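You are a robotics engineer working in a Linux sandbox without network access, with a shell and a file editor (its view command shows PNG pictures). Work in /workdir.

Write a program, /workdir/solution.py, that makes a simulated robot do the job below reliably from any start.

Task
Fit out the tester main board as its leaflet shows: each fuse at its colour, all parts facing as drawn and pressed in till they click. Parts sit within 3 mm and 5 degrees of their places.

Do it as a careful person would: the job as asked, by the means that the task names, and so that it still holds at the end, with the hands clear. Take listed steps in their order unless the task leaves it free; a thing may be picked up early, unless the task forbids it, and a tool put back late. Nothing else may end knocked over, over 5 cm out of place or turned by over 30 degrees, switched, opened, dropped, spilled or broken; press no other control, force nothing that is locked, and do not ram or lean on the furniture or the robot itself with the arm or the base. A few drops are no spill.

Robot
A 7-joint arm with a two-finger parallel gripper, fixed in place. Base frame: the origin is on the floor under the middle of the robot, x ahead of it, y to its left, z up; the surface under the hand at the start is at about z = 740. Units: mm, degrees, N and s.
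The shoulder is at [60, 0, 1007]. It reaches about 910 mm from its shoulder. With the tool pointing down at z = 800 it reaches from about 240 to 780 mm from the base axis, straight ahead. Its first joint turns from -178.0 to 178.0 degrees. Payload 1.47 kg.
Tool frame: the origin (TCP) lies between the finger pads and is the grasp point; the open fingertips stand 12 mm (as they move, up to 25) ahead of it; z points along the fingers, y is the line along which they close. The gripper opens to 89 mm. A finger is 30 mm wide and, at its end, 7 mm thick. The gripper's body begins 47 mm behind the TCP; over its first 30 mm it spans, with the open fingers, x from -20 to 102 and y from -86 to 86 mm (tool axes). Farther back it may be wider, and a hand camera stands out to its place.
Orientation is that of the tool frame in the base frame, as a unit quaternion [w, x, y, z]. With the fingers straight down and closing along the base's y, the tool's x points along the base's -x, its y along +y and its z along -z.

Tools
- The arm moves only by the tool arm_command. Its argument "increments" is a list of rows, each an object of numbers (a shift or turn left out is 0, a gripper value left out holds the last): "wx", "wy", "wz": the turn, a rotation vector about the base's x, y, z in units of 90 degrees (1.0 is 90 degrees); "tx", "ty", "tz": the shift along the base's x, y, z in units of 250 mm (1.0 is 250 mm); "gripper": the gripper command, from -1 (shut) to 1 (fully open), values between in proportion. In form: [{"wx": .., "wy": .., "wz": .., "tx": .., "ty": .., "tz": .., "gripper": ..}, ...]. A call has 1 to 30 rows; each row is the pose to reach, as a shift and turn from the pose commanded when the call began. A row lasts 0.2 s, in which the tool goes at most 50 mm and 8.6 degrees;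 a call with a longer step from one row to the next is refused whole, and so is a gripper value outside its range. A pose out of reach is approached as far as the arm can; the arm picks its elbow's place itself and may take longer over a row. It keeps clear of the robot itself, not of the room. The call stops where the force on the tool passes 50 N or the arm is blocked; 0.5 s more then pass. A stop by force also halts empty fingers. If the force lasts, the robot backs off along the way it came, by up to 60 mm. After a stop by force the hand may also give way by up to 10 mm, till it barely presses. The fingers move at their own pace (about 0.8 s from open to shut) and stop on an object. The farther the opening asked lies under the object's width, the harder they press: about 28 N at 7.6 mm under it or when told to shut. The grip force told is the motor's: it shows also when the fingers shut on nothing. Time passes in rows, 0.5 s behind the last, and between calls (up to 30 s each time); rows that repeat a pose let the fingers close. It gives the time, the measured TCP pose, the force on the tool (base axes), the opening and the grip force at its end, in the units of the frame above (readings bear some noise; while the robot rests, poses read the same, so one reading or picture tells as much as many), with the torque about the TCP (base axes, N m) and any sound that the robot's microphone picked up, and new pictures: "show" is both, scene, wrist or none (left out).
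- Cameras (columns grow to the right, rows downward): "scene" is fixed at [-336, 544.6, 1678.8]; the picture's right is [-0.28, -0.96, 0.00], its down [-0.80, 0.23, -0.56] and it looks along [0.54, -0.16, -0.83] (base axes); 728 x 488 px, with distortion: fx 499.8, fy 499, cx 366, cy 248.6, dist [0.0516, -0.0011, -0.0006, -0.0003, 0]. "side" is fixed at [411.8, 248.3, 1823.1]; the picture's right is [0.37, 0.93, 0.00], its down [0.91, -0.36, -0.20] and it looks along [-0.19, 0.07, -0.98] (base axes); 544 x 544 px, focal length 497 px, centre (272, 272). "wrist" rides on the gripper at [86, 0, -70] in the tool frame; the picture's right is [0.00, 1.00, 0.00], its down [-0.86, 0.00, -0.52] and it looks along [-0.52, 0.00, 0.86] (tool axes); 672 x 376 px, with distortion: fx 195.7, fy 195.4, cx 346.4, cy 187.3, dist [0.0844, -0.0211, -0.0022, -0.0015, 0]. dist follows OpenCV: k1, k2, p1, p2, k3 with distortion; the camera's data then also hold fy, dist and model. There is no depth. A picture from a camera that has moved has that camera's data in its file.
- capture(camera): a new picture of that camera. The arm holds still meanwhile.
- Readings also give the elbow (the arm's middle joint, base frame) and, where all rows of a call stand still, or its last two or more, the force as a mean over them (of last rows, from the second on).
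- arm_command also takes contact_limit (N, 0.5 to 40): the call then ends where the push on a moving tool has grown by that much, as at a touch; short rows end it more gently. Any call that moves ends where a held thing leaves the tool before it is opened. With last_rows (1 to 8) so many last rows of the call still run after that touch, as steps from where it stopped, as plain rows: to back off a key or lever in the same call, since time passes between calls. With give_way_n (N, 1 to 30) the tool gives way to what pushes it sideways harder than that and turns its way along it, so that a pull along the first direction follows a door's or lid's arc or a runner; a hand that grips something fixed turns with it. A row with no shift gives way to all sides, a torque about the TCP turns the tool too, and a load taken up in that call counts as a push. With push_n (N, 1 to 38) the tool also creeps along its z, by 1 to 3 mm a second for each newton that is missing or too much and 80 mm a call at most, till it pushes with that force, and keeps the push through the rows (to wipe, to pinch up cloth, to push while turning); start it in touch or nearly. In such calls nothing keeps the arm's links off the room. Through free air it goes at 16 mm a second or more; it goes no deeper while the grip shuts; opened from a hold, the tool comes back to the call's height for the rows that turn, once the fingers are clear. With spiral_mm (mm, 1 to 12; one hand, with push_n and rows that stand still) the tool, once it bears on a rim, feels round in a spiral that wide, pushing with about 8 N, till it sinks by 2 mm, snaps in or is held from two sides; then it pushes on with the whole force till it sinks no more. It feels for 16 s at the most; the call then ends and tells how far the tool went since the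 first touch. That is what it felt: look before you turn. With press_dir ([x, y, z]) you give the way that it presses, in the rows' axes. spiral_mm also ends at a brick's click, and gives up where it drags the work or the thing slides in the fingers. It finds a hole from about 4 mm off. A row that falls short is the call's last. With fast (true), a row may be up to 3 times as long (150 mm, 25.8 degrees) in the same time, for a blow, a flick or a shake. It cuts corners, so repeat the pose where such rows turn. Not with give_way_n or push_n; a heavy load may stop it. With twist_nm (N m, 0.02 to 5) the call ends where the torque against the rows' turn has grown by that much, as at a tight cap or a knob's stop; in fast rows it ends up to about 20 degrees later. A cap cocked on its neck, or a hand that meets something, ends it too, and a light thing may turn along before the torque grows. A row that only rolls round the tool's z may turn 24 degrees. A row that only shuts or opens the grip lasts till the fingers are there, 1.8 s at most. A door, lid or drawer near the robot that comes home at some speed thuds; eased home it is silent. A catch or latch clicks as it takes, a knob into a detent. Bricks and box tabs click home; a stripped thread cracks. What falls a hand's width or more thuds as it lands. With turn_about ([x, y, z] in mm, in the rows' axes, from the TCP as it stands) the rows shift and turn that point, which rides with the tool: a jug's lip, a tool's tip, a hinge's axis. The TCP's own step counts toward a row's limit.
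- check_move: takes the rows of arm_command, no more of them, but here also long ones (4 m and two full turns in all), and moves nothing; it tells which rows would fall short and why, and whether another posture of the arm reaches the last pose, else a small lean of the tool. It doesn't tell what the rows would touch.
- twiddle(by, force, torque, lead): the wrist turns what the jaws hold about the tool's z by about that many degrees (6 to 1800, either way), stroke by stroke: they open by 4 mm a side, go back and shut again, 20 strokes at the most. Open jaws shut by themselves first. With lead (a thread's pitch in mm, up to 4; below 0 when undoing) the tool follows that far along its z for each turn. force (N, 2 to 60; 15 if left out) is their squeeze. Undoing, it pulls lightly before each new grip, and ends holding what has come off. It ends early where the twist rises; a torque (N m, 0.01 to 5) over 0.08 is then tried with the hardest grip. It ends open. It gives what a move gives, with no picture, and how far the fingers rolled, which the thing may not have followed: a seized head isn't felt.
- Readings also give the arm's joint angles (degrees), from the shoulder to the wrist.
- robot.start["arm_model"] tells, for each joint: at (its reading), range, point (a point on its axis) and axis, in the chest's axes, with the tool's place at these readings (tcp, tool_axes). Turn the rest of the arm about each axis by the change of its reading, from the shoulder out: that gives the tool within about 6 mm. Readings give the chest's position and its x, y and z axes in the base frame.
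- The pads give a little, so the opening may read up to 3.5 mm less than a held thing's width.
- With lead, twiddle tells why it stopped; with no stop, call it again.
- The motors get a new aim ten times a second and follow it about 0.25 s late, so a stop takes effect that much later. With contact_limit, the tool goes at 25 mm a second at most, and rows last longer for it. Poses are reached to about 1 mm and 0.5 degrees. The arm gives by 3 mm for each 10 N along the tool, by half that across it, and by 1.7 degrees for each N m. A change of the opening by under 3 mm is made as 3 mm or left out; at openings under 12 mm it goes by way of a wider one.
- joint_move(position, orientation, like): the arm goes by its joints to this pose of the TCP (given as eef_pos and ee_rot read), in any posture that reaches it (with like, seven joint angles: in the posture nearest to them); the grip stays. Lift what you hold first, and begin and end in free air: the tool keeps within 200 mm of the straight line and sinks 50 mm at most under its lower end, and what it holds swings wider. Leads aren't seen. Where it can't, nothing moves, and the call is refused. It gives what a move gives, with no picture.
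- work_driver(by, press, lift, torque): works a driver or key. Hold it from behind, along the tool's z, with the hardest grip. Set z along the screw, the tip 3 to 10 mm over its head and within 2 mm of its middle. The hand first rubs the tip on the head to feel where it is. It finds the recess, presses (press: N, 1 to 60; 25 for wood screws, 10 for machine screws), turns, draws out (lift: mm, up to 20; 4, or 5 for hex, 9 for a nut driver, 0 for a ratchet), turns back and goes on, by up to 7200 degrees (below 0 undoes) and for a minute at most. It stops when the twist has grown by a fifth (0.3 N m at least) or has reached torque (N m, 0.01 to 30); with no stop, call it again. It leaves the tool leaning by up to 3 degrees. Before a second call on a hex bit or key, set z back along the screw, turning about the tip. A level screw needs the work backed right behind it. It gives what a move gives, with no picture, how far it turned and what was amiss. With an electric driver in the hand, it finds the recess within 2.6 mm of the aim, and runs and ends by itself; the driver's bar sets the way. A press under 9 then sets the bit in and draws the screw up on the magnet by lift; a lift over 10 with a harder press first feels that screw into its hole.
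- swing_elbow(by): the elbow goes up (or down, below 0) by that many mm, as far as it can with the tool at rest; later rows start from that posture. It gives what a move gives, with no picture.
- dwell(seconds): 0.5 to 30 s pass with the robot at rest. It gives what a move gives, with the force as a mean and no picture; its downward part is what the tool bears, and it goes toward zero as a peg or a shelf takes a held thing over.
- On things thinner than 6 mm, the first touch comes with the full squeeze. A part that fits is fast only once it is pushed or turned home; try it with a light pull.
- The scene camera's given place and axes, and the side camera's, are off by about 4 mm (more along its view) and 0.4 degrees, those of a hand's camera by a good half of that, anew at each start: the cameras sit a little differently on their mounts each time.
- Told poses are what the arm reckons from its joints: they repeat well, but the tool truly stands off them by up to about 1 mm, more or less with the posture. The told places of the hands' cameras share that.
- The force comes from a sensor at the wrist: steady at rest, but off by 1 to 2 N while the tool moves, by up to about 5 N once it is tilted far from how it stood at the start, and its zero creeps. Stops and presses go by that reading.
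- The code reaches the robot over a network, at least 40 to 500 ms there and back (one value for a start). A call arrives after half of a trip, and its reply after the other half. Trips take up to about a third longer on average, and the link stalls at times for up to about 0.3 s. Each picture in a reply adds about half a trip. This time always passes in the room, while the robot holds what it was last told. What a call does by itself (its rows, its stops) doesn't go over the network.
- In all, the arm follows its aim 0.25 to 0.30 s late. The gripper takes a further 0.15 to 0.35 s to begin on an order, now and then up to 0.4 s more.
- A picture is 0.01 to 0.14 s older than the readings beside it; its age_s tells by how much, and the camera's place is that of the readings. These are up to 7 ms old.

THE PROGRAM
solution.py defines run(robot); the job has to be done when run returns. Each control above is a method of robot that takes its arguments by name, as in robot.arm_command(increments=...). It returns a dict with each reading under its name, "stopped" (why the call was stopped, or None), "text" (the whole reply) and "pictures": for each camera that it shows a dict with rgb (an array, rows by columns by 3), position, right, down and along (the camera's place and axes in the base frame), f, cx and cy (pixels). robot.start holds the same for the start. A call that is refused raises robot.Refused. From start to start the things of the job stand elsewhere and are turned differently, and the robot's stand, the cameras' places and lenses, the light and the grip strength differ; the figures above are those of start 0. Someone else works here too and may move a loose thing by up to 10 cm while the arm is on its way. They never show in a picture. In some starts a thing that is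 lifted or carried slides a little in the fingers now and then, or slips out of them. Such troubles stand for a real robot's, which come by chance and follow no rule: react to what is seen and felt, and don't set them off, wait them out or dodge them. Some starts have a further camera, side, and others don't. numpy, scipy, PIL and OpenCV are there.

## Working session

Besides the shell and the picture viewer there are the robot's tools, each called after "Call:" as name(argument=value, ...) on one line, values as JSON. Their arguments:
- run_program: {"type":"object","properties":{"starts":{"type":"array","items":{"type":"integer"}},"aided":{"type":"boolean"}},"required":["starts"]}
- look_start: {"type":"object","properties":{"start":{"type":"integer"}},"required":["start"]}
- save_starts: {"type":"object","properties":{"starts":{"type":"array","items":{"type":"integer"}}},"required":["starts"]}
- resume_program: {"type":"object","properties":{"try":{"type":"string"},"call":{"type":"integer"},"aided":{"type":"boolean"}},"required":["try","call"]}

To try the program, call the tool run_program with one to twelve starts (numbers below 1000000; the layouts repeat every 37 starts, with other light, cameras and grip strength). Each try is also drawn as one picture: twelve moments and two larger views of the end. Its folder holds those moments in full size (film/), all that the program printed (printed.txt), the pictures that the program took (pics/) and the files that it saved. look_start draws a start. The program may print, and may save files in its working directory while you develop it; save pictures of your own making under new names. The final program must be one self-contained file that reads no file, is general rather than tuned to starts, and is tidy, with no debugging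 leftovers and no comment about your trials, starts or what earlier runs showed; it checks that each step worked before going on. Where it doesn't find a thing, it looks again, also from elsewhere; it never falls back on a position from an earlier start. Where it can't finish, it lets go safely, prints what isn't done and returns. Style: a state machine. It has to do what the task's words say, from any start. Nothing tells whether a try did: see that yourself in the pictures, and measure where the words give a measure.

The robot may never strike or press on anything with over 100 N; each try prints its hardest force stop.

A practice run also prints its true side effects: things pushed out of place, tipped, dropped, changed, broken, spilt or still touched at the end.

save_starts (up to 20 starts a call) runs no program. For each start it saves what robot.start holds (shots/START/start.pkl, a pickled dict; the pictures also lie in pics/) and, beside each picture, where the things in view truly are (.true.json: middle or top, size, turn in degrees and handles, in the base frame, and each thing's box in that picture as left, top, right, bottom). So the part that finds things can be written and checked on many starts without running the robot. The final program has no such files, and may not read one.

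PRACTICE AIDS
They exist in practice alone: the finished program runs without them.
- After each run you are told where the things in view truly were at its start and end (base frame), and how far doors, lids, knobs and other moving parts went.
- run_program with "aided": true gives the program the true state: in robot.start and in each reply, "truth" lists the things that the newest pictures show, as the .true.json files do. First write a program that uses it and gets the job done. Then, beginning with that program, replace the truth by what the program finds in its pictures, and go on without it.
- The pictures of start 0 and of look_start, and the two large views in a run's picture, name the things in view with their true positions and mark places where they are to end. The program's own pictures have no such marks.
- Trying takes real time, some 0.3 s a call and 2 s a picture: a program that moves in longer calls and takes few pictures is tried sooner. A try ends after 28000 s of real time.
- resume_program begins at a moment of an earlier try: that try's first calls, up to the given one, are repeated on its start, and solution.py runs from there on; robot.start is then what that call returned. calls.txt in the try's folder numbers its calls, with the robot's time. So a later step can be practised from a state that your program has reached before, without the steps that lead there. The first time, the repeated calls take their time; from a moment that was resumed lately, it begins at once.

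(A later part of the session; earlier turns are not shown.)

Call:
run_program(starts=[37,39,40,41,42,43,45,47,48,49,50,51])

```text
start 37: the program ran to its end; ended at 1790 s after 854 calls; force stops 0; side effects: none; picture: runs/028_start37/film.png
truly, at the start (base frame, mm): load module middle [226.0, 291.0, 754.0], turned 120.0 degrees; load module middle [549.0, 242.0, 754.0], turned 73.0 degrees; load module middle [547.0, 352.0, 754.0], turned -160.0 degrees; load module middle [479.0, 163.0, 754.0], turned -102.0 degrees; blue relay middle [114.0, 381.0, 751.0], turned -46.0 degrees; blue relay middle [-26.0, 624.0, 751.0], turned 116.0 degrees; blue relay middle [305.0, 516.0, 763.0], turned 45.0 degrees; blue relay middle [139.0, 436.0, 765.0], turned -117.0 degrees; green blade fuse middle [-35.0, 465.0, 744.0], turned 119.0 degrees; red blade fuse middle [45.0, 620.0, 765.0], turned -45.0 degrees; yellow blade fuse middle [20.0, 424.0, 744.0], turned 160.0 degrees; orange blade fuse middle [-66.0, 579.0, 744.0], turned 170.0 degrees; green terminal block middle [611.0, 292.0, 747.0], turned -37.0 degrees; green terminal block middle [220.0, 227.0, 747.0], turned -65.0 degrees; green terminal block middle [177.0, 355.0, 747.0], turned 172.0 degrees; green terminal block middle [392.0, 85.0, 747.0], turned -37.0 degrees
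truly, at the end (base frame, mm): load module middle [302.0, 466.0, 770.0], turned -45.0 degrees; load module middle [222.0, 545.0, 770.0], turned -45.0 degrees; load module middle [262.0, 506.0, 771.0], turned -45.0 degrees; load module middle [342.0, 426.0, 770.0], turned -45.0 degrees; blue relay middle [235.0, 478.0, 778.0], turned -45.0 degrees; blue relay middle [314.0, 399.0, 778.0], turned -45.0 degrees; blue relay middle [275.0, 438.0, 778.0], turned -45.0 degrees; blue relay middle [196.0, 517.0, 778.0], turned -45.0 degrees; green blade fuse middle [167.0, 490.0, 773.0], turned 135.0 degrees; red blade fuse middle [207.0, 451.0, 774.0], turned -45.0 degrees; yellow blade fuse middle [247.0, 411.0, 774.0], turned 135.0 degrees; orange blade fuse middle [286.0, 372.0, 774.0], turned 135.0 degrees; green terminal block middle [141.0, 463.0, 771.0], turned -44.0 degrees; green terminal block middle [220.0, 384.0, 771.0], turned -45.0 degrees; green terminal block middle [260.0, 344.0, 771.0], turned -45.0 degrees; green terminal block middle [180.0, 424.0, 771.0], turned -45.0 degrees
All parts are fitted.

start 39: the program ran to its end; ended at 4023 s after 2019 calls; force stops 0; side effects: none; picture: runs/028_start39/film.png
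truly, at the start (base frame, mm): load module middle [278.0, 296.0, 756.0], turned 51.0 degrees; load module middle [474.0, 362.0, 768.0], turned 29.0 degrees; load module middle [721.0, 257.0, 754.0], turned -79.0 degrees; load module middle [407.0, 284.0, 768.0], turned -167.0 degrees; blue relay middle [238.0, 365.0, 754.0], turned -47.0 degrees; blue relay middle [262.0, 539.0, 751.0], turned 88.0 degrees; blue relay middle [205.0, 361.0, 751.0], turned -35.0 degrees; blue relay middle [20.0, 554.0, 751.0], turned -64.0 degrees; green blade fuse middle [128.0, 401.0, 744.0], turned 64.0 degrees; red blade fuse middle [151.0, 585.0, 765.0], turned -45.0 degrees; yellow blade fuse middle [229.0, 498.0, 744.0], turned -65.0 degrees; orange blade fuse middle [140.0, 647.0, 744.0], turned -78.0 degrees; green terminal block middle [269.0, 255.0, 747.0], turned -23.0 degrees; green terminal block middle [637.0, 121.0, 747.0], turned 54.0 degrees; green terminal block middle [361.0, 237.0, 747.0], turned -103.0 degrees; green terminal block middle [442.0, 89.0, 747.0], turned 66.0 degrees
truly, at the end (base frame, mm): load module middle [447.0, 391.0, 770.0], turned -45.0 degrees; load module middle [329.0, 510.0, 770.0], turned -46.0 degrees; load module middle [408.0, 431.0, 770.0], turned -45.0 degrees; load module middle [368.0, 470.0, 771.0], turned -46.0 degrees; blue relay middle [421.0, 363.0, 778.0], turned -45.0 degrees; blue relay middle [380.0, 403.0, 778.0], turned -45.0 degrees; blue relay middle [301.0, 482.0, 778.0], turned -45.0 degrees; blue relay middle [340.0, 443.0, 778.0], turned -45.0 degrees; green blade fuse middle [274.0, 455.0, 773.0], turned 135.0 degrees; red blade fuse middle [314.0, 415.0, 773.0], turned -45.0 degrees; yellow blade fuse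 middle [353.0, 376.0, 774.0], turned 135.0 degrees; orange blade fuse middle [393.0, 336.0, 774.0], turned 135.0 degrees; green terminal block middle [326.0, 349.0, 771.0], turned -45.0 degrees; green terminal block middle [366.0, 309.0, 771.0], turned -44.0 degrees; green terminal block middle [247.0, 428.0, 771.0], turned -45.0 degrees; green terminal block middle [286.0, 388.0, 771.0], turned -45.0 degrees
carry: stopped on the way
Not fitted: 1 controller

start 40: the program did not end by itself; ended at 59 s after 39 calls; force stops 0; side effects: none; picture: runs/028_start40/film.png
truly, at the start (base frame, mm): load module middle [627.0, 173.0, 754.0], turned 14.0 degrees; load module middle [523.0, 194.0, 754.0], turned -160.0 degrees; load module middle [525.0, 426.0, 768.0], turned -74.0 degrees; load module middle [418.0, 281.0, 754.0], turned 118.0 degrees; blue relay middle [241.0, 519.0, 751.0], turned 127.0 degrees; blue relay middle [122.0, 653.0, 751.0], turned -11.0 degrees; blue relay middle [526.0, 515.0, 757.0], turned 47.0 degrees; blue relay middle [98.0, 564.0, 751.0], turned -44.0 degrees; green blade fuse middle [277.0, 451.0, 744.0], turned -37.0 degrees; red blade fuse middle [170.0, 495.0, 744.0], turned -130.0 degrees; yellow blade fuse middle [321.0, 591.0, 748.0], turned 66.0 degrees; orange blade fuse middle [177.0, 570.0, 758.0], turned -137.0 degrees; green terminal block middle [709.0, 293.0, 747.0], turned 134.0 degrees; green terminal block middle [504.0, 348.0, 761.0], turned -45.0 degrees; green terminal block middle [477.0, 288.0, 749.0], turned -162.0 degrees; green terminal block middle [761.0, 306.0, 747.0], turned -165.0 degrees
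truly, at the end (base frame, mm): load module middle [627.0, 173.0, 754.0], turned 14.0 degrees; load module middle [523.0, 194.0, 754.0], turned -160.0 degrees; load module middle [525.0, 426.0, 768.0], turned -74.0 degrees; load module middle [418.0, 281.0, 754.0], turned 118.0 degrees; blue relay middle [241.0, 519.0, 751.0], turned 127.0 degrees; blue relay middle [122.0, 653.0, 751.0], turned -11.0 degrees; blue relay middle [526.0, 515.0, 757.0], turned 47.0 degrees; blue relay middle [98.0, 564.0, 751.0], turned -44.0 degrees; green blade fuse middle [277.0, 451.0, 744.0], turned -37.0 degrees; red blade fuse middle [170.0, 495.0, 744.0], turned -130.0 degrees; yellow blade fuse middle [321.0, 591.0, 748.0], turned 66.0 degrees; orange blade fuse middle [177.0, 570.0, 758.0], turned -137.0 degrees; green terminal block middle [709.0, 293.0, 747.0], turned 134.0 degrees; green terminal block middle [504.0, 348.0, 761.0], turned -45.0 degrees; green terminal block middle [477.0, 288.0, 749.0], turned -162.0 degrees; green terminal block middle [761.0, 306.0, 747.0], turned -165.0 degrees

start 41: the program ran to its end; ended at 2434 s after 1332 calls; force stops 0; side effects: none; picture: runs/028_start41/film.png
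truly, at the start (base frame, mm): load module middle [606.0, 351.0, 754.0], turned 141.0 degrees; load module middle [624.0, 298.0, 754.0], turned -102.0 degrees; load module middle [369.0, 297.0, 754.0], turned 70.0 degrees; load module middle [262.0, 313.0, 754.0], turned 177.0 degrees; blue relay middle [83.0, 486.0, 751.0], turned 178.0 degrees; blue relay middle [302.0, 503.0, 775.0], turned -158.0 degrees; blue relay middle [193.0, 784.0, 751.0], turned -152.0 degrees; blue relay middle [101.0, 767.0, 751.0], turned -88.0 degrees; green blade fuse middle [99.0, 584.0, 765.0], turned -45.0 degrees; red blade fuse middle [70.0, 744.0, 744.0], turned -45.0 degrees; yellow blade fuse middle [228.0, 614.0, 744.0], turned -122.0 degrees; orange blade fuse middle [54.0, 629.0, 765.0], turned -45.0 degrees; green terminal block middle [231.0, 374.0, 749.0], turned 104.0 degrees; green terminal block middle [198.0, 337.0, 747.0], turned -31.0 degrees; green terminal block middle [167.0, 411.0, 747.0], turned -119.0 degrees; green terminal block middle [436.0, 347.0, 747.0], turned 55.0 degrees
truly, at the end (base frame, mm): load module middle [258.0, 581.0, 770.0], turned -45.0 degrees; load module middle [337.0, 501.0, 770.0], turned -45.0 degrees; load module middle [376.0, 461.0, 770.0], turned -46.0 degrees; load module middle [297.0, 541.0, 770.0], turned -44.0 degrees; blue relay middle [270.0, 514.0, 778.0], turned -45.0 degrees; blue relay middle [231.0, 553.0, 778.0], turned -45.0 degrees; blue relay middle [349.0, 435.0, 778.0], turned -45.0 degrees; blue relay middle [310.0, 474.0, 778.0], turned -45.0 degrees; green blade fuse middle [203.0, 526.0, 773.0], turned -45.0 degrees; red blade fuse middle [243.0, 486.0, 773.0], turned 135.0 degrees; yellow blade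 fuse middle [282.0, 446.0, 774.0], turned 135.0 degrees; orange blade fuse middle [322.0, 407.0, 773.0], turned -45.0 degrees; green terminal block middle [255.0, 419.0, 771.0], turned -45.0 degrees; green terminal block middle [216.0, 459.0, 771.0], turned -45.0 degrees; green terminal block middle [176.0, 499.0, 771.0], turned -45.0 degrees; green terminal block middle [295.0, 380.0, 771.0], turned -45.0 degrees
pick: the fingers missed the load module
carry: stopped while lifting
lift: the yellow fuse did not come up
Not fitted: 1 controller

start 42: the program ran to its end; ended at 2188 s after 1033 calls; force stops 0; side effects: none; picture: runs/028_start42/film.png
truly, at the start (base frame, mm): load module middle [572.0, 131.0, 754.0], turned -112.0 degrees; load module middle [629.0, 239.0, 756.0], turned 117.0 degrees; load module middle [468.0, 188.0, 754.0], turned 134.0 degrees; load module middle [479.0, 329.0, 752.0], turned 51.0 degrees; blue relay middle [274.0, 385.0, 751.0], turned 161.0 degrees; blue relay middle [223.0, 578.0, 753.0], turned 138.0 degrees; blue relay middle [204.0, 778.0, 751.0], turned -48.0 degrees; blue relay middle [289.0, 427.0, 765.0], turned -96.0 degrees; green blade fuse middle [170.0, 584.0, 765.0], turned -45.0 degrees; red blade fuse middle [151.0, 656.0, 765.0], turned -45.0 degrees; yellow blade fuse middle [313.0, 642.0, 744.0], turned -56.0 degrees; orange blade fuse middle [170.0, 799.0, 744.0], turned -140.0 degrees; green terminal block middle [358.0, 234.0, 747.0], turned -14.0 degrees; green terminal block middle [362.0, 350.0, 761.0], turned -56.0 degrees; green terminal block middle [612.0, 383.0, 747.0], turned 48.0 degrees; green terminal block middle [531.0, 163.0, 747.0], turned 13.0 degrees
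truly, at the end (base frame, mm): load module middle [368.0, 541.0, 770.0], turned -45.0 degrees; load module middle [447.0, 462.0, 770.0], turned -43.0 degrees; load module middle [328.0, 581.0, 770.0], turned -45.0 degrees; load module middle [407.0, 501.0, 770.0], turned -45.0 degrees; blue relay middle [341.0, 514.0, 778.0], turned -45.0 degrees; blue relay middle [420.0, 434.0, 778.0], turned -45.0 degrees; blue relay middle [380.0, 474.0, 778.0], turned -45.0 degrees; blue relay middle [301.0, 553.0, 778.0], turned -45.0 degrees; green blade fuse middle [273.0, 526.0, 773.0], turned -45.0 degrees; red blade fuse middle [313.0, 486.0, 773.0], turned -45.0 degrees; yellow blade fuse middle [353.0, 446.0, 773.0], turned -45.0 degrees; orange blade fuse middle [392.0, 407.0, 773.0], turned 135.0 degrees; green terminal block middle [247.0, 499.0, 771.0], turned -45.0 degrees; green terminal block middle [286.0, 459.0, 771.0], turned -45.0 degrees; green terminal block middle [366.0, 380.0, 771.0], turned -45.0 degrees; green terminal block middle [326.0, 419.0, 771.0], turned -45.0 degrees
carry: stopped on the way
All parts are fitted.

start 43: the program ran to its end; ended at 2117 s after 1103 calls; force stops 4, the hardest at 50 N; side effects: none; picture: runs/028_start43/film.png
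truly, at the start (base frame, mm): load module middle [541.0, 192.0, 769.0], turned 105.0 degrees; load module middle [374.0, 24.0, 754.0], turned -161.0 degrees; load module middle [467.0, -161.0, 754.0], turned 1.0 degrees; load module middle [569.0, 11.0, 754.0], turned -105.0 degrees; blue relay middle [570.0, 324.0, 761.0], turned -158.0 degrees; blue relay middle [638.0, 522.0, 751.0], turned 78.0 degrees; blue relay middle [399.0, 265.0, 751.0], turned -151.0 degrees; blue relay middle [625.0, 191.0, 763.0], turned 66.0 degrees; green blade fuse middle [428.0, 323.0, 744.0], turned 51.0 degrees; red blade fuse middle [472.0, 505.0, 744.0], turned 154.0 degrees; yellow blade fuse middle [515.0, 343.0, 744.0], turned -167.0 degrees; orange blade fuse middle [414.0, 503.0, 744.0], turned -163.0 degrees; green terminal block middle [400.0, 90.0, 747.0], turned -119.0 degrees; green terminal block middle [538.0, 88.0, 768.0], turned -28.0 degrees; green terminal block middle [584.0, 251.0, 763.0], turned -2.0 degrees; green terminal block middle [555.0, -188.0, 747.0], turned -161.0 degrees
truly, at the end (base frame, mm): load module middle [593.0, 222.0, 770.0], turned -89.0 degrees; load module middle [592.0, 278.0, 770.0], turned -90.0 degrees; load module middle [592.0, 167.0, 770.0], turned -90.0 degrees; load module middle [593.0, 110.0, 770.0], turned -90.0 degrees; blue relay middle [554.0, 222.0, 778.0], turned -90.0 degrees; blue relay middle [554.0, 111.0, 778.0], turned -90.0 degrees; blue relay middle [554.0, 166.0, 778.0], turned -90.0 degrees; blue relay middle [554.0, 278.0, 778.0], turned -90.0 degrees; green blade fuse middle [515.0, 279.0, 773.0], turned 90.0 degrees; red blade fuse middle [515.0, 223.0, 773.0], turned 90.0 degrees; yellow blade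 fuse middle [515.0, 167.0, 773.0], turned 90.0 degrees; orange blade fuse middle [515.0, 111.0, 774.0], turned 90.0 degrees; green terminal block middle [477.0, 166.0, 771.0], turned -90.0 degrees; green terminal block middle [477.0, 278.0, 771.0], turned -90.0 degrees; green terminal block middle [477.0, 222.0, 771.0], turned -90.0 degrees; green terminal block middle [477.0, 110.0, 771.0], turned -90.0 degrees
lift: the load module did not come up
carry: stopped while lifting
lift: the load module did not come up
carry: stopped while lifting
lift: the load module did not come up
carry: stopped while lifting
lift: the load module did not come up
carry: stopped while lifting
lift: the load module did not come up
carry: stopped while lifting
All parts are fitted.

start 45: the program did not end by itself; ended at 45 s after 39 calls; force stops 0; side effects: none; picture: runs/028_start45/film.png
truly, at the start (base frame, mm): load module middle [605.0, 274.0, 754.0], turned 71.0 degrees; load module middle [341.0, 170.0, 754.0], turned -109.0 degrees; load module middle [277.0, 160.0, 752.0], turned 177.0 degrees; load module middle [538.0, 100.0, 754.0], turned -121.0 degrees; blue relay middle [55.0, 676.0, 751.0], turned -114.0 degrees; blue relay middle [8.0, 620.0, 751.0], turned 113.0 degrees; blue relay middle [154.0, 732.0, 751.0], turned 86.0 degrees; blue relay middle [-22.0, 475.0, 751.0], turned -86.0 degrees; green blade fuse middle [2.0, 445.0, 744.0], turned 52.0 degrees; red blade fuse middle [80.0, 585.0, 765.0], turned -45.0 degrees; yellow blade fuse middle [166.0, 362.0, 744.0], turned -40.0 degrees; orange blade fuse middle [-44.0, 524.0, 744.0], turned -145.0 degrees; green terminal block middle [584.0, 159.0, 747.0], turned -112.0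 degrees; green terminal block middle [374.0, 348.0, 763.0], turned 45.0 degrees; green terminal block middle [427.0, 294.0, 750.0], turned -159.0 degrees; green terminal block middle [567.0, 316.0, 747.0], turned -41.0 degrees
truly, at the end (base frame, mm): load module middle [605.0, 274.0, 754.0], turned 71.0 degrees; load module middle [341.0, 170.0, 754.0], turned -109.0 degrees; load module middle [277.0, 160.0, 752.0], turned 177.0 degrees; load module middle [538.0, 100.0, 754.0], turned -121.0 degrees; blue relay middle [55.0, 676.0, 751.0], turned -114.0 degrees; blue relay middle [8.0, 620.0, 751.0], turned 113.0 degrees; blue relay middle [154.0, 732.0, 751.0], turned 86.0 degrees; blue relay middle [-22.0, 475.0, 751.0], turned -86.0 degrees; green blade fuse middle [2.0, 445.0, 744.0], turned 52.0 degrees; red blade fuse middle [80.0, 585.0, 765.0], turned -45.0 degrees; yellow blade fuse middle [166.0, 362.0, 744.0], turned -40.0 degrees; orange blade fuse middle [-44.0, 524.0, 744.0], turned -145.0 degrees; green terminal block middle [584.0, 159.0, 747.0], turned -112.0 degrees; green terminal block middle [374.0, 348.0, 763.0], turned 45.0 degrees; green terminal block middle [427.0, 294.0, 750.0], turned -159.0 degrees; green terminal block middle [567.0, 316.0, 747.0], turned -41.0 degrees

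start 47: the program ran to its end; ended at 2087 s after 925 calls; force stops 0; side effects: none; picture: runs/028_start47/film.png
truly, at the start (base frame, mm): load module middle [495.0, 404.0, 760.0], turned 3.0 degrees; load module middle [428.0, 151.0, 754.0], turned -141.0 degrees; load module middle [142.0, 386.0, 753.0], turned 18.0 degrees; load module middle [596.0, 251.0, 754.0], turned -51.0 degrees; blue relay middle [199.0, 746.0, 751.0], turned 5.0 degrees; blue relay middle [53.0, 736.0, 751.0], turned 155.0 degrees; blue relay middle [146.0, 551.0, 751.0], turned -109.0 degrees; blue relay middle [300.0, 593.0, 758.0], turned 45.0 degrees; green blade fuse middle [68.0, 455.0, 744.0], turned -145.0 degrees; red blade fuse middle [80.0, 655.0, 765.0], turned -45.0 degrees; yellow blade fuse middle [127.0, 482.0, 744.0], turned -120.0 degrees; orange blade fuse middle [-59.0, 616.0, 744.0], turned 7.0 degrees; green terminal block middle [516.0, 206.0, 747.0], turned 138.0 degrees; green terminal block middle [203.0, 337.0, 747.0], turned -110.0 degrees; green terminal block middle [372.0, 502.0, 761.0], turned -77.0 degrees; green terminal block middle [607.0, 399.0, 747.0], turned 80.0 degrees
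truly, at the end (base frame, mm): load module middle [376.0, 461.0, 770.0], turned -46.0 degrees; load module middle [337.0, 502.0, 770.0], turned -45.0 degrees; load module middle [258.0, 580.0, 770.0], turned -45.0 degrees; load module middle [298.0, 541.0, 770.0], turned -46.0 degrees; blue relay middle [310.0, 474.0, 778.0], turned -45.0 degrees; blue relay middle [270.0, 514.0, 778.0], turned -45.0 degrees; blue relay middle [231.0, 554.0, 778.0], turned -45.0 degrees; blue relay middle [349.0, 434.0, 779.0], turned -45.0 degrees; green blade fuse middle [203.0, 526.0, 773.0], turned 135.0 degrees; red blade fuse middle [242.0, 486.0, 773.0], turned -45.0 degrees; yellow blade fuse middle [282.0, 446.0, 773.0], turned 135.0 degrees; orange blade fuse middle [322.0, 407.0, 773.0], turned 135.0 degrees; green terminal block middle [255.0, 419.0, 771.0], turned -45.0 degrees; green terminal block middle [216.0, 459.0, 771.0], turned -45.0 degrees; green terminal block middle [176.0, 499.0, 771.0], turned -45.0 degrees; green terminal block middle [295.0, 380.0, 771.0], turned -45.0 degrees
carry: stopped while lifting
All parts are fitted.

start 48: the program ran to its end; ended at 2269 s after 1494 calls; force stops 8, the hardest at 50 N; side effects: none; picture: runs/028_start48/film.png
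truly, at the start (base frame, mm): load module middle [307.0, 384.0, 768.0], turned 87.0 degrees; load module middle [363.0, 182.0, 754.0], turned -166.0 degrees; load module middle [373.0, 395.0, 758.0], turned -119.0 degrees; load module middle [609.0, 350.0, 754.0], turned -78.0 degrees; blue relay middle [234.0, 599.0, 775.0], turned -48.0 degrees; blue relay middle [196.0, 662.0, 757.0], turned -59.0 degrees; blue relay middle [28.0, 778.0, 751.0], turned -166.0 degrees; blue relay middle [121.0, 439.0, 751.0], turned -42.0 degrees; green blade fuse middle [81.0, 528.0, 744.0], turned -140.0 degrees; red blade fuse middle [-25.0, 733.0, 744.0], turned 27.0 degrees; yellow blade fuse middle [90.0, 646.0, 765.0], turned -45.0 degrees; orange blade fuse middle [18.0, 665.0, 765.0], turned -45.0 degrees; green terminal block middle [186.0, 367.0, 747.0], turned -62.0 degrees; green terminal block middle [469.0, 172.0, 747.0], turned 173.0 degrees; green terminal block middle [298.0, 213.0, 747.0], turned 133.0 degrees; green terminal block middle [379.0, 225.0, 747.0], turned 34.0 degrees
truly, at the end (base frame, mm): load module middle [262.0, 576.0, 770.0], turned -44.0 degrees; load module middle [297.0, 283.0, 754.0], turned 165.0 degrees; load module middle [302.0, 537.0, 770.0], turned -45.0 degrees; load module middle [342.0, 497.0, 770.0], turned -45.0 degrees; blue relay middle [234.0, 599.0, 776.0], turned -46.0 degrees; blue relay middle [274.0, 509.0, 779.0], turned -45.0 degrees; blue relay middle [235.0, 549.0, 778.0], turned -45.0 degrees; blue relay middle [195.0, 589.0, 779.0], turned -45.0 degrees; green blade fuse middle [167.0, 561.0, 773.0], turned 135.0 degrees; red blade fuse middle [207.0, 521.0, 773.0], turned 135.0 degrees; yellow blade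 fuse middle [247.0, 482.0, 773.0], turned -45.0 degrees; orange blade fuse middle [286.0, 442.0, 773.0], turned -45.0 degrees; green terminal block middle [141.0, 534.0, 771.0], turned -45.0 degrees; green terminal block middle [220.0, 455.0, 771.0], turned -45.0 degrees; green terminal block middle [180.0, 494.0, 771.0], turned -45.0 degrees; green terminal block middle [260.0, 415.0, 771.0], turned -44.0 degrees
lift: the relay did not come up
carry: stopped while lifting
lift: the relay did not come up
carry: stopped while lifting
lift: the relay did not come up
carry: stopped while lifting
lift: the relay did not come up
carry: stopped while lifting
lift: the relay did not come up
carry: stopped while lifting
lift: the relay did not come up
carry: stopped while lifting
lift: the relay did not come up
carry: stopped while lifting
lift: the relay did not come up
carry: stopped while lifting
lift: the relay did not come up
carry: stopped while lifting
lift: the relay did not come up
carry: stopped while lifting
lift: the relay did not come up
carry: stopped while lifting
lift: the relay did not come up
carry: stopped while lifting
Not fitted: 1 load module, 1 relay

start 49: the program did not end by itself; ended at 52 s after 39 calls; force stops 0; side effects: none; picture: runs/028_start49/film.png
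truly, at the start (base frame, mm): load module middle [350.0, -2.0, 754.0], turned 161.0 degrees; load module middle [303.0, -172.0, 754.0], turned -177.0 degrees; load module middle [270.0, 35.0, 754.0], turned -11.0 degrees; load module middle [584.0, -163.0, 754.0], turned 157.0 degrees; blue relay middle [467.0, 513.0, 751.0], turned -144.0 degrees; blue relay middle [391.0, 524.0, 751.0], turned -155.0 degrees; blue relay middle [588.0, 516.0, 751.0], turned -101.0 degrees; blue relay middle [286.0, 210.0, 751.0], turned 12.0 degrees; green blade fuse middle [383.0, 393.0, 765.0], turned -90.0 degrees; red blade fuse middle [420.0, 457.0, 765.0], turned -90.0 degrees; yellow blade fuse middle [306.0, 277.0, 744.0], turned -154.0 degrees; orange blade fuse middle [360.0, 514.0, 744.0], turned -54.0 degrees; green terminal block middle [596.0, -81.0, 747.0], turned -65.0 degrees; green terminal block middle [507.0, -206.0, 747.0], turned -38.0 degrees; green terminal block middle [355.0, 135.0, 761.0], turned -77.0 degrees; green terminal block middle [423.0, -186.0, 747.0], turned 2.0 degrees
truly, at the end (base frame, mm): load module middle [350.0, -2.0, 754.0], turned 161.0 degrees; load module middle [303.0, -172.0, 754.0], turned -177.0 degrees; load module middle [270.0, 35.0, 754.0], turned -11.0 degrees; load module middle [584.0, -163.0, 754.0], turned 157.0 degrees; blue relay middle [467.0, 513.0, 751.0], turned -144.0 degrees; blue relay middle [391.0, 524.0, 751.0], turned -155.0 degrees; blue relay middle [588.0, 516.0, 751.0], turned -101.0 degrees; blue relay middle [286.0, 210.0, 751.0], turned 12.0 degrees; green blade fuse middle [383.0, 393.0, 765.0], turned -90.0 degrees; red blade fuse middle [420.0, 457.0, 765.0], turned -90.0 degrees; yellow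 blade fuse middle [306.0, 277.0, 744.0], turned -154.0 degrees; orange blade fuse middle [360.0, 514.0, 744.0], turned -54.0 degrees; green terminal block middle [596.0, -81.0, 747.0], turned -65.0 degrees; green terminal block middle [507.0, -206.0, 747.0], turned -38.0 degrees; green terminal block middle [355.0, 135.0, 761.0], turned -77.0 degrees; green terminal block middle [423.0, -186.0, 747.0], turned 2.0 degrees

start 50: the program did not end by itself; ended at 927 s after 439 calls; force stops 0; side effects: none; picture: runs/028_start50/film.png
truly, at the start (base frame, mm): load module middle [281.0, -87.0, 754.0], turned 93.0 degrees; load module middle [603.0, -199.0, 754.0], turned -114.0 degrees; load module middle [343.0, -103.0, 756.0], turned -130.0 degrees; load module middle [528.0, -300.0, 754.0], turned -132.0 degrees; blue relay middle [430.0, 94.0, 775.0], turned 180.0 degrees; blue relay middle [576.0, 405.0, 751.0], turned -45.0 degrees; blue relay middle [290.0, 137.0, 751.0], turned -131.0 degrees; blue relay middle [318.0, 30.0, 751.0], turned -44.0 degrees; green blade fuse middle [309.0, 310.0, 765.0], turned -167.0 degrees; red blade fuse middle [469.0, 405.0, 744.0], turned 10.0 degrees; yellow blade fuse middle [419.0, 287.0, 765.0], turned -81.0 degrees; orange blade fuse middle [322.0, 392.0, 744.0], turned 37.0 degrees; green terminal block middle [511.0, -23.0, 761.0], turned 35.0 degrees; green terminal block middle [302.0, -206.0, 747.0], turned -10.0 degrees; green terminal block middle [349.0, -309.0, 747.0], turned 136.0 degrees; green terminal block middle [378.0, -267.0, 747.0], turned -109.0 degrees
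truly, at the end (base frame, mm): load module middle [493.0, 122.0, 770.0], turned -90.0 degrees; load module middle [493.0, 66.0, 770.0], turned -90.0 degrees; load module middle [493.0, 11.0, 770.0], turned -90.0 degrees; load module middle [493.0, 178.0, 770.0], turned -90.0 degrees; blue relay middle [454.0, 178.0, 779.0], turned -90.0 degrees; blue relay middle [455.0, 66.0, 778.0], turned -90.0 degrees; blue relay middle [454.0, 122.0, 779.0], turned -90.0 degrees; blue relay middle [454.0, 9.0, 779.0], turned -90.0 degrees; green blade fuse middle [309.0, 310.0, 765.0], turned -167.0 degrees; red blade fuse middle [469.0, 405.0, 744.0], turned 10.0 degrees; yellow blade fuse middle [415.0, 66.0, 773.0], turned -90.0 degrees; orange blade fuse middle [322.0, 392.0, 744.0], turned 37.0 degrees; green terminal block middle [311.0, -265.0, 747.0], turned -60.0 degrees; green terminal block middle [302.0, -206.0, 747.0], turned -10.0 degrees; green terminal block middle [349.0, -309.0, 747.0], turned 136.0 degrees; green terminal block middle [378.0, -267.0, 747.0], turned -109.0 degrees
insert: something is in the way of the load module

start 51: the program ran to its end; ended at 3356 s after 1810 calls; force stops 1, the hardest at 50 N; side effects: none; picture: runs/028_start51/film.png
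truly, at the start (base frame, mm): load module middle [296.0, -300.0, 754.0], turned 57.0 degrees; load module middle [297.0, -198.0, 754.0], turned -10.0 degrees; load module middle [298.0, -144.0, 754.0], turned 46.0 degrees; load module middle [563.0, -266.0, 754.0], turned -103.0 degrees; blue relay middle [338.0, 124.0, 760.0], turned -86.0 degrees; blue relay middle [549.0, 261.0, 751.0], turned 6.0 degrees; blue relay middle [352.0, -14.0, 765.0], turned -177.0 degrees; blue relay middle [315.0, 370.0, 751.0], turned 117.0 degrees; green blade fuse middle [383.0, 243.0, 765.0], turned -90.0 degrees; red blade fuse middle [420.0, 307.0, 765.0], turned -90.0 degrees; yellow blade fuse middle [497.0, 195.0, 744.0], turned -38.0 degrees; orange blade fuse middle [583.0, 349.0, 744.0], turned 167.0 degrees; green terminal block middle [361.0, -352.0, 747.0], turned -122.0 degrees; green terminal block middle [272.0, -46.0, 747.0], turned 153.0 degrees; green terminal block middle [519.0, -141.0, 747.0], turned 93.0 degrees; green terminal block middle [280.0, -238.0, 747.0], turned 4.0 degrees
truly, at the end (base frame, mm): load module middle [493.0, 73.0, 770.0], turned -90.0 degrees; load module middle [493.0, 128.0, 770.0], turned -90.0 degrees; load module middle [493.0, -40.0, 770.0], turned -90.0 degrees; load module middle [494.0, 17.0, 770.0], turned -89.0 degrees; blue relay middle [454.0, 16.0, 778.0], turned -90.0 degrees; blue relay middle [455.0, -39.0, 778.0], turned -90.0 degrees; blue relay middle [454.0, 128.0, 778.0], turned -90.0 degrees; blue relay middle [454.0, 71.0, 778.0], turned -90.0 degrees; green blade fuse middle [415.0, 129.0, 773.0], turned -90.0 degrees; red blade fuse middle [415.0, 73.0, 773.0], turned -90.0 degrees; yellow blade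 fuse middle [430.0, 16.0, 771.0], turned 88.0 degrees; orange blade fuse middle [415.0, -40.0, 773.0], turned 90.0 degrees; green terminal block middle [377.0, 72.0, 771.0], turned -90.0 degrees; green terminal block middle [377.0, 16.0, 771.0], turned -89.0 degrees; green terminal block middle [377.0, -40.0, 771.0], turned -90.0 degrees; green terminal block middle [377.0, 128.0, 771.0], turned -90.0 degrees
carry: stopped on the way
A relay does not sit right.
A load module does not sit right.
Not fitted: 1 yellow fuse
```

```bash
cd /workdir; for s in 40 45 49 50; do echo == $s; tail -4 runs/028_start$s/log.txt | cut -c1-200; tail -3 runs/028_start$s/printed.txt | cut -c1-200; tail -2 runs/028_start$s/calls.txt; done; free -m; dmesg 2>/dev/null | tail -5; grep -h END runs/028*/log.txt
```

```text
== 40
SURVEY 19 parts 17 cpu39 missing [] mount [1.5,0.7,2.1,-0,-0.2,-0.1]
38 58.5 s joint_move
39 58.7 s capture
== 45
SURVEY 19 parts 17 cpu72 missing [] mount [-0.9,-1.7,-7.9,-0.1,-0.1,-0.1]
38 44.7 s joint_move
39 44.8 s capture
== 49
SURVEY 19 parts 17 cpu43 missing [] mount [-1.6,-0.2,-2.6,-0.1,-0,-0.2]
38 51.8 s joint_move
39 52.0 s capture
== 50
[878s] PLAN yellow fuse [-217,-16,10] up[0.0,-0.0,1.0] x h12 +14 1>0 s3.7 IN 4 cpu1 q 4.23 l 1951
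  confirm 64 True [0.3,0.6,-0.5] q [4.2,4.2] a 522
  inhand 65 [0.5,0.3,0.4,0,0,0] c 2.04 e 0.59 a 681 w 29.20 [3.7,3.7,3.3]
  push True 30 from [0.2,-0.8,5.8] to [-0.3,-0.5,-0.5,0.1,-0.1,0] 10s Fmax [1,-3.6,14.9] 
insert: something is in the way of the load module
438 925.5 s arm_command
439 926.7 s arm_command
               total        used        free      shared  buff/cache   available
Mem:            3984         327        3585          13         300        3657
Swap:              0           0           0
END 1789.90 pictures 96 cpu 139.18 troubles 0
END 4022.50 pictures 563 cpu 685.81 troubles 1
END 2434.20 pictures 214 cpu 238.81 troubles 3
END 2187.50 pictures 121 cpu 144.69 troubles 1
END 2117.40 pictures 182 cpu 212.67 troubles 10
END 2086.80 pictures 116 cpu 168.31 troubles 1
END 2268.80 pictures 362 cpu 380.64 troubles 24
END 3355.90 pictures 419 cpu 366.93 troubles 1
```

```bash
cd /workdir; cat src/30_view.py
```

```text
# ---------------------------------------------------------------- pictures

def finger_tip(width):
    """How far the fingertips stand ahead of the TCP at an opening."""
    return np.sqrt(55 ** 2 - (width / 2 - 8.9) ** 2) - 30


@lru_cache(None)
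def finger_shape(width):
    tip, inner = finger_tip(width), width / 2
    pieces = (((-15.5, 15.5), (inner, inner + 7), (tip - 44, tip)),
              ((-10, 10), (inner, inner + 15), (tip - 44, tip - 9)),
              ((-16, 16), (inner, inner + 19), (tip - 58, tip - 42)),
              ((-16, 16), (10, inner + 10), (-65, tip - 58)),
              ((-7, 7), (inner, inner + 34), (-70, tip - 52)),
              ((-7, 7), (inner, 59 + 0.3 * width), (-80, tip - 61)))
    return Shape(*[box("black", x, side * np.array(y), z) for x, y, z in pieces for side in (-1, 1)])


PALM = Shape(box("white", (-27, 27), (-53, 53), (-80, -47)),
             box("white", (-38, 38), (-53, 53), (-160, -80)),
             box("black", (-57, -38), (-18, 18), (-122, -82)),
             box("black", (38, 85), (-15, 15), (-125, -92)),
             box("black", (78, 110), (-17, 17), (-102, -63)),
             box("white", (-38, 38), (-58, 38), (-180, -160)),
             box("white", (-40, 40), (-40, 40), (-250, -180)))
LENS = pose([[0, -0.856, -0.517], [1, 0, 0], [0, -0.517, 0.856]], (85.5, 0, -70.35))


def distort(xy, lens):
    k1, k2, p1, p2 = lens[:4]
    x, y = xy[..., 0], xy[..., 1]
    r = x * x + y * y
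    k = 1 + np.minimum(r, 3.5) * (k1 + np.minimum(r, 3.5) * k2)
    return np.stack([x * k + 2 * p1 * x * y + p2 * (r + 2 * x * x),
                     y * k + p1 * (r + 2 * y * y) + 2 * p2 * x * y], -1)


@lru_cache(None)
def pixel_rays(size, focal, centre, lens):
    """The ray of every pixel in the camera's frame, scaled to depth 1."""
    xy = goal = (np.dstack(np.indices(size)[::-1]) - centre) / focal
    for _ in range(8 * any(lens)):
        xy = xy + 0.9 * (goal - distort(xy, lens))
    return np.dstack([xy, np.ones(size)]).astype(np.float32)


class View:
    """A picture, the camera that took it, and the pixels that are of no use."""

    def __init__(self, rgb, camera, focal, centre, lens=(0, 0, 0, 0)):
        self.rgb, self.camera, self.focal, self.centre, self.lens = rgb, camera, focal, centre, lens
        self.size = rgb.shape[:2]
        self.blind = np.zeros(self.size, np.uint8)

    @classmethod
    def of(cls, picture, frame):
        u, _, v = np.linalg.svd(np.transpose([picture["right"], picture["down"], picture["along"]]))
        return cls(picture["rgb"].astype(np.float32), frame @ pose(u @ v, picture["position"]),
                   (picture["f"], picture.get("fy", picture["f"])), (picture["cx"], picture["cy"]),
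                   tuple(picture.get("dist", (0, 0, 0, 0))))

    @property
    def eye(self):
        return self.camera[:3, 3]

    @property
    def rays(self):
        return pixel_rays(self.size, self.focal, self.centre, self.lens)

    def pixels(self, local):
        xy = np.clip(local[..., :2] / np.maximum(local[..., 2:], 1e-3), -3, 3)
        return ((distort(xy, self.lens) if any(self.lens) else xy) * self.focal + self.centre).astype(np.float32)

    def local(self, points):
        return (points - self.eye) @ self.camera[:3, :3]

    def project(self, points):
        return self.pixels(self.local(points))

    def spots(self, points):
        """Row and column of each point, and whether the picture shows that pixel."""
        at = np.rint(self.project(points)[..., ::-1]).astype(int)
        inside = np.clip(at, 0, np.subtract(self.size, 1))
        spot = inside[..., 0], inside[..., 1]
        return spot, (at == inside).all(-1) & (self.blind[spot] == 0)

    def hide_hand(self, width, tool=inv(LENS)):
        """Marks the hand's own pixels as blind; `tool` is its pose in the camera's frame."""
        for corners in apply(tool, finger_shape(round(width)).corners) if width is not None else ():
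            cv2.fillConvexPoly(self.blind, cv2.convexHull(self.pixels(corners).astype(np.int32)), 1)
        self.blind[int(self.centre[1] + 0.72 * self.focal[1]):] = 1
        self.blind = cv2.dilate(self.blind, np.ones((5, 5), np.uint8))

    def patch(self, point, radius, scale):
        """The picture round a point, as a plain camera aimed at it would see it."""
        way = unit(point - self.eye)
        right = unit(np.cross(self.camera[:3, 1], way))
        camera = pose(np.transpose([right, np.cross(way, right), way]), self.eye)
        half, focal = int(radius * scale), scale * norm(point - self.eye)
        xy = (np.dstack(np.indices((2 * half, 2 * half))[::-1]) - half) / focal
        rays = np.dstack([xy, np.ones(xy.shape[:2])]).astype(np.float32)
        at = self.pixels(rays @ (camera[:3, :3].T @ self.camera[:3, :3]))
        blind = cv2.remap(self.blind, at, None, cv2.INTER_NEAREST, borderValue=1)
        rgb = cv2.remap(self.rgb, at, None, cv2.INTER_CUBIC, borderMode=cv2.BORDER_REPLICATE)
        return Patch(rgb, camera, focal, blind, rays)

    def draw(self, bodies):
        """Depth and paint at every pixel of bodies that are given as (shape, pose)."""
        depth, paint = np.full(self.size, 1e4, np.float32), np.zeros(self.size, np.uint8)
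        for shape, T in bodies:
            camera = (inv(T) @ self.camera).astype(np.float32)
            local = self.local(apply(T, shape.corners))
            at = self.pixels(local)
            near = local[..., 2].min(1) < 0.5 * norm(shape.high - shape.low, axis=1)
            first = np.where(near[:, None], 0, np.maximum(at.min(1) - 4, 0)).astype(int)
            last = np.where(near[:, None], 9999, np.maximum(at.max(1) + 5, 0)).astype(int)
            for i in np.flatnonzero((last > 0).all(1) & (first < self.size[::-1]).all(1)):
                window = np.s_[first[i, 1]:last[i, 1], first[i, 0]:last[i, 0]]
                reach = cut(shape.low[i], shape.high[i], camera[:3, 3], self.rays[window] @ camera[:3, :3].T)[0]
                nearer = reach < depth[window]
                depth[window][nearer], paint[window][nearer] = reach[nearer], shape.paint[i]
        return depth, paint

    def evidence(self, bodies, paints=slice(None)):
        """Depth of the known bodies, and at each pixel how much each paint beats theirs."""
        depth, paint = self.draw(bodies)
        colour = colour_numbers(self.rgb)
        gain = colour_table()[:, paints][colour] - colour_table()[colour, paint][..., None]
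        return depth, np.clip(gain, -3, 3) * (self.blind == 0)[..., None]

    def edges(self, shape, T, step, reach, depth=None):
        """Matches the shape's visible edges with the picture's, up to `reach` pixels away.

        Gives the points, how their misses grow as they move, the misses and their weights.
        """
        points, along, owner = shape.wire(step)
        keep = shape.sharp[owner] & self.spots(apply(T, points))[1]
        points, along, owner = points[keep], along[keep], owner[keep]
        eye = apply(inv(T), self.eye[None])[0]
        across = np.cross(unit(points - eye), along)
        (a, box_a, face_a), (b, box_b, face_b) = (
            shape.cast(eye, points + side * unit(across) - eye) for side in (-0.3, 0.3))
        gap = 2 / norm(points - eye, axis=1)
        a, b = np.minimum(a, 9), np.minimum(b, 9)
        keep = (norm(across, axis=1) > 0.25) & (np.minimum(a, b) > 1 - gap)
        keep &= (box_a == owner) & (a < 9) | (box_b == owner) & (b < 9)
        keep &= (shape.paint[box_a] != shape.paint[box_b]) | (face_a != face_b) | (abs(a - b) > 2 * gap)
        if depth is not None:
            placed = apply(T, points)
            keep &= self.local(placed)[:, 2] < depth[self.spots(placed)[0]] + 2
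        points, along = apply(T, points[keep]), along[keep] @ T[:3, :3].T
        if not len(points):
            return points, points, points[:, 0], points[:, 0]
        at = self.project(points)
        slope = self.project(points[:, None] + np.eye(3)) - at[:, None]
        tangent = unit((along[:, None] @ slope)[:, 0])
        normal = tangent[:, ::-1] * [1, -1]
        offsets = np.arange(-reach - 1, reach + 1.01, 0.5)
        line = at[:, None] + normal[:, None] * offsets[:, None]
        profile = sum(cv2.remap(self.rgb, (line + side * tangent[:, None]).astype(np.float32), None,
                                cv2.INTER_CUBIC, borderMode=cv2.BORDER_REPLICATE) for side in (-1, 0, 1)) / 3
        steep = norm(profile[:, 2:] - profile[:, :-2], axis=2)
        before, here, after, offsets = steep[:, :-2], steep[:, 1:-1], steep[:, 2:], offsets[2:-2]
        merit = here * (here >= np.maximum(before, after)) * np.exp(-(offsets / reach) ** 2)
        best = np.arange(len(at)), merit.argmax(1)
        shift = 0.25 * (before - after)[best] / np.minimum((before + after - 2 * here)[best], -1e-6)
        weight = np.minimum(here[best] / 25, 1) * (merit[best] > 3)
        return points, (slope @ normal[..., None])[..., 0], offsets[best[1]] + np.clip(shift, -1, 1), weight


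class Patch(View):
    """A small undistorted cut-out of a view."""

    def __init__(self, rgb, camera, focal, blind, rays):
        super().__init__(rgb, camera, (focal, focal), (len(rgb) // 2,) * 2)
        self.blind, self.own_rays = blind, rays
        self.blind[[0, -1]] = self.blind[:, [0, -1]] = 1
        self.depth = self.gain = None

    @property
    def rays(self):
        return self.own_rays

    def match(self, shape, poses, step):
        """For each pose, the evidence for the shape's colours and the area shown, in square mm."""
        points, normals, paints = shape.skin(step)
        relative = inv(self.camera) @ poses
        way = unit(-(relative[:, None, :3, 3] @ relative[:, :3, :3])[:, 0] - shape.middle)
        area = (way @ normals.T) * shape.exposure(step)[(way @ shape.DIRECTIONS.T).argmax(1)]
        area *= np.clip(4 * way @ unit(normals).T - 0.6, 0, 1)  # at a grazing angle a face mirrors other things
        x, y, z = relative[:, :3].swapaxes(0, 1).astype(np.float32) @ np.c_[points, np.ones(len(points))].T.astype(np.float32)
        size, zoom = len(self.rgb), np.float32(self.focal[0]) / z
        column, row = (np.clip(v * zoom + (size // 2 + 0.5), 0, size - 1).astype(np.int32) for v in (x, y))
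        spot = row * size + column
        area *= z < self.depth.take(spot) + 1.5
        return (area * self.gain.take(spot * len(PAINTS) + paints)).sum(1), area.sum(1)

    def against(self, bodies):
        """Sets the known bodies that a shape is to be told from."""
        self.depth, self.gain = self.evidence(bodies)
        self.depth[self.blind > 0] = 0
        return self

    def central(self, paint):
        """The evidence for a paint in the middle of the patch."""
        middle = slice(len(self.rgb) // 2 - 3, len(self.rgb) // 2 + 4)
        return np.maximum(self.gain[middle, middle, paint], 0).mean()


def robust_solve(rows, misses, weights, scale, prior, pull=0):
    """Least squares that discounts misses well over `scale`; `prior` holds each unknown near `pull`."""
    x = np.zeros(rows.shape[1])
    for _ in range(4):
        weighted = rows.T * (weights / (1 + ((misses - rows @ x) / scale) ** 2))
        x = np.linalg.solve(weighted @ rows + np.diag(prior), weighted @ misses + prior * pull)
    return x


def twist_rows(points, slopes, pivot):
    """How misses grow with a shift, and with a turn about the pivot."""
    return np.c_[slopes, np.radians(np.cross(points - pivot, slopes))]
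```

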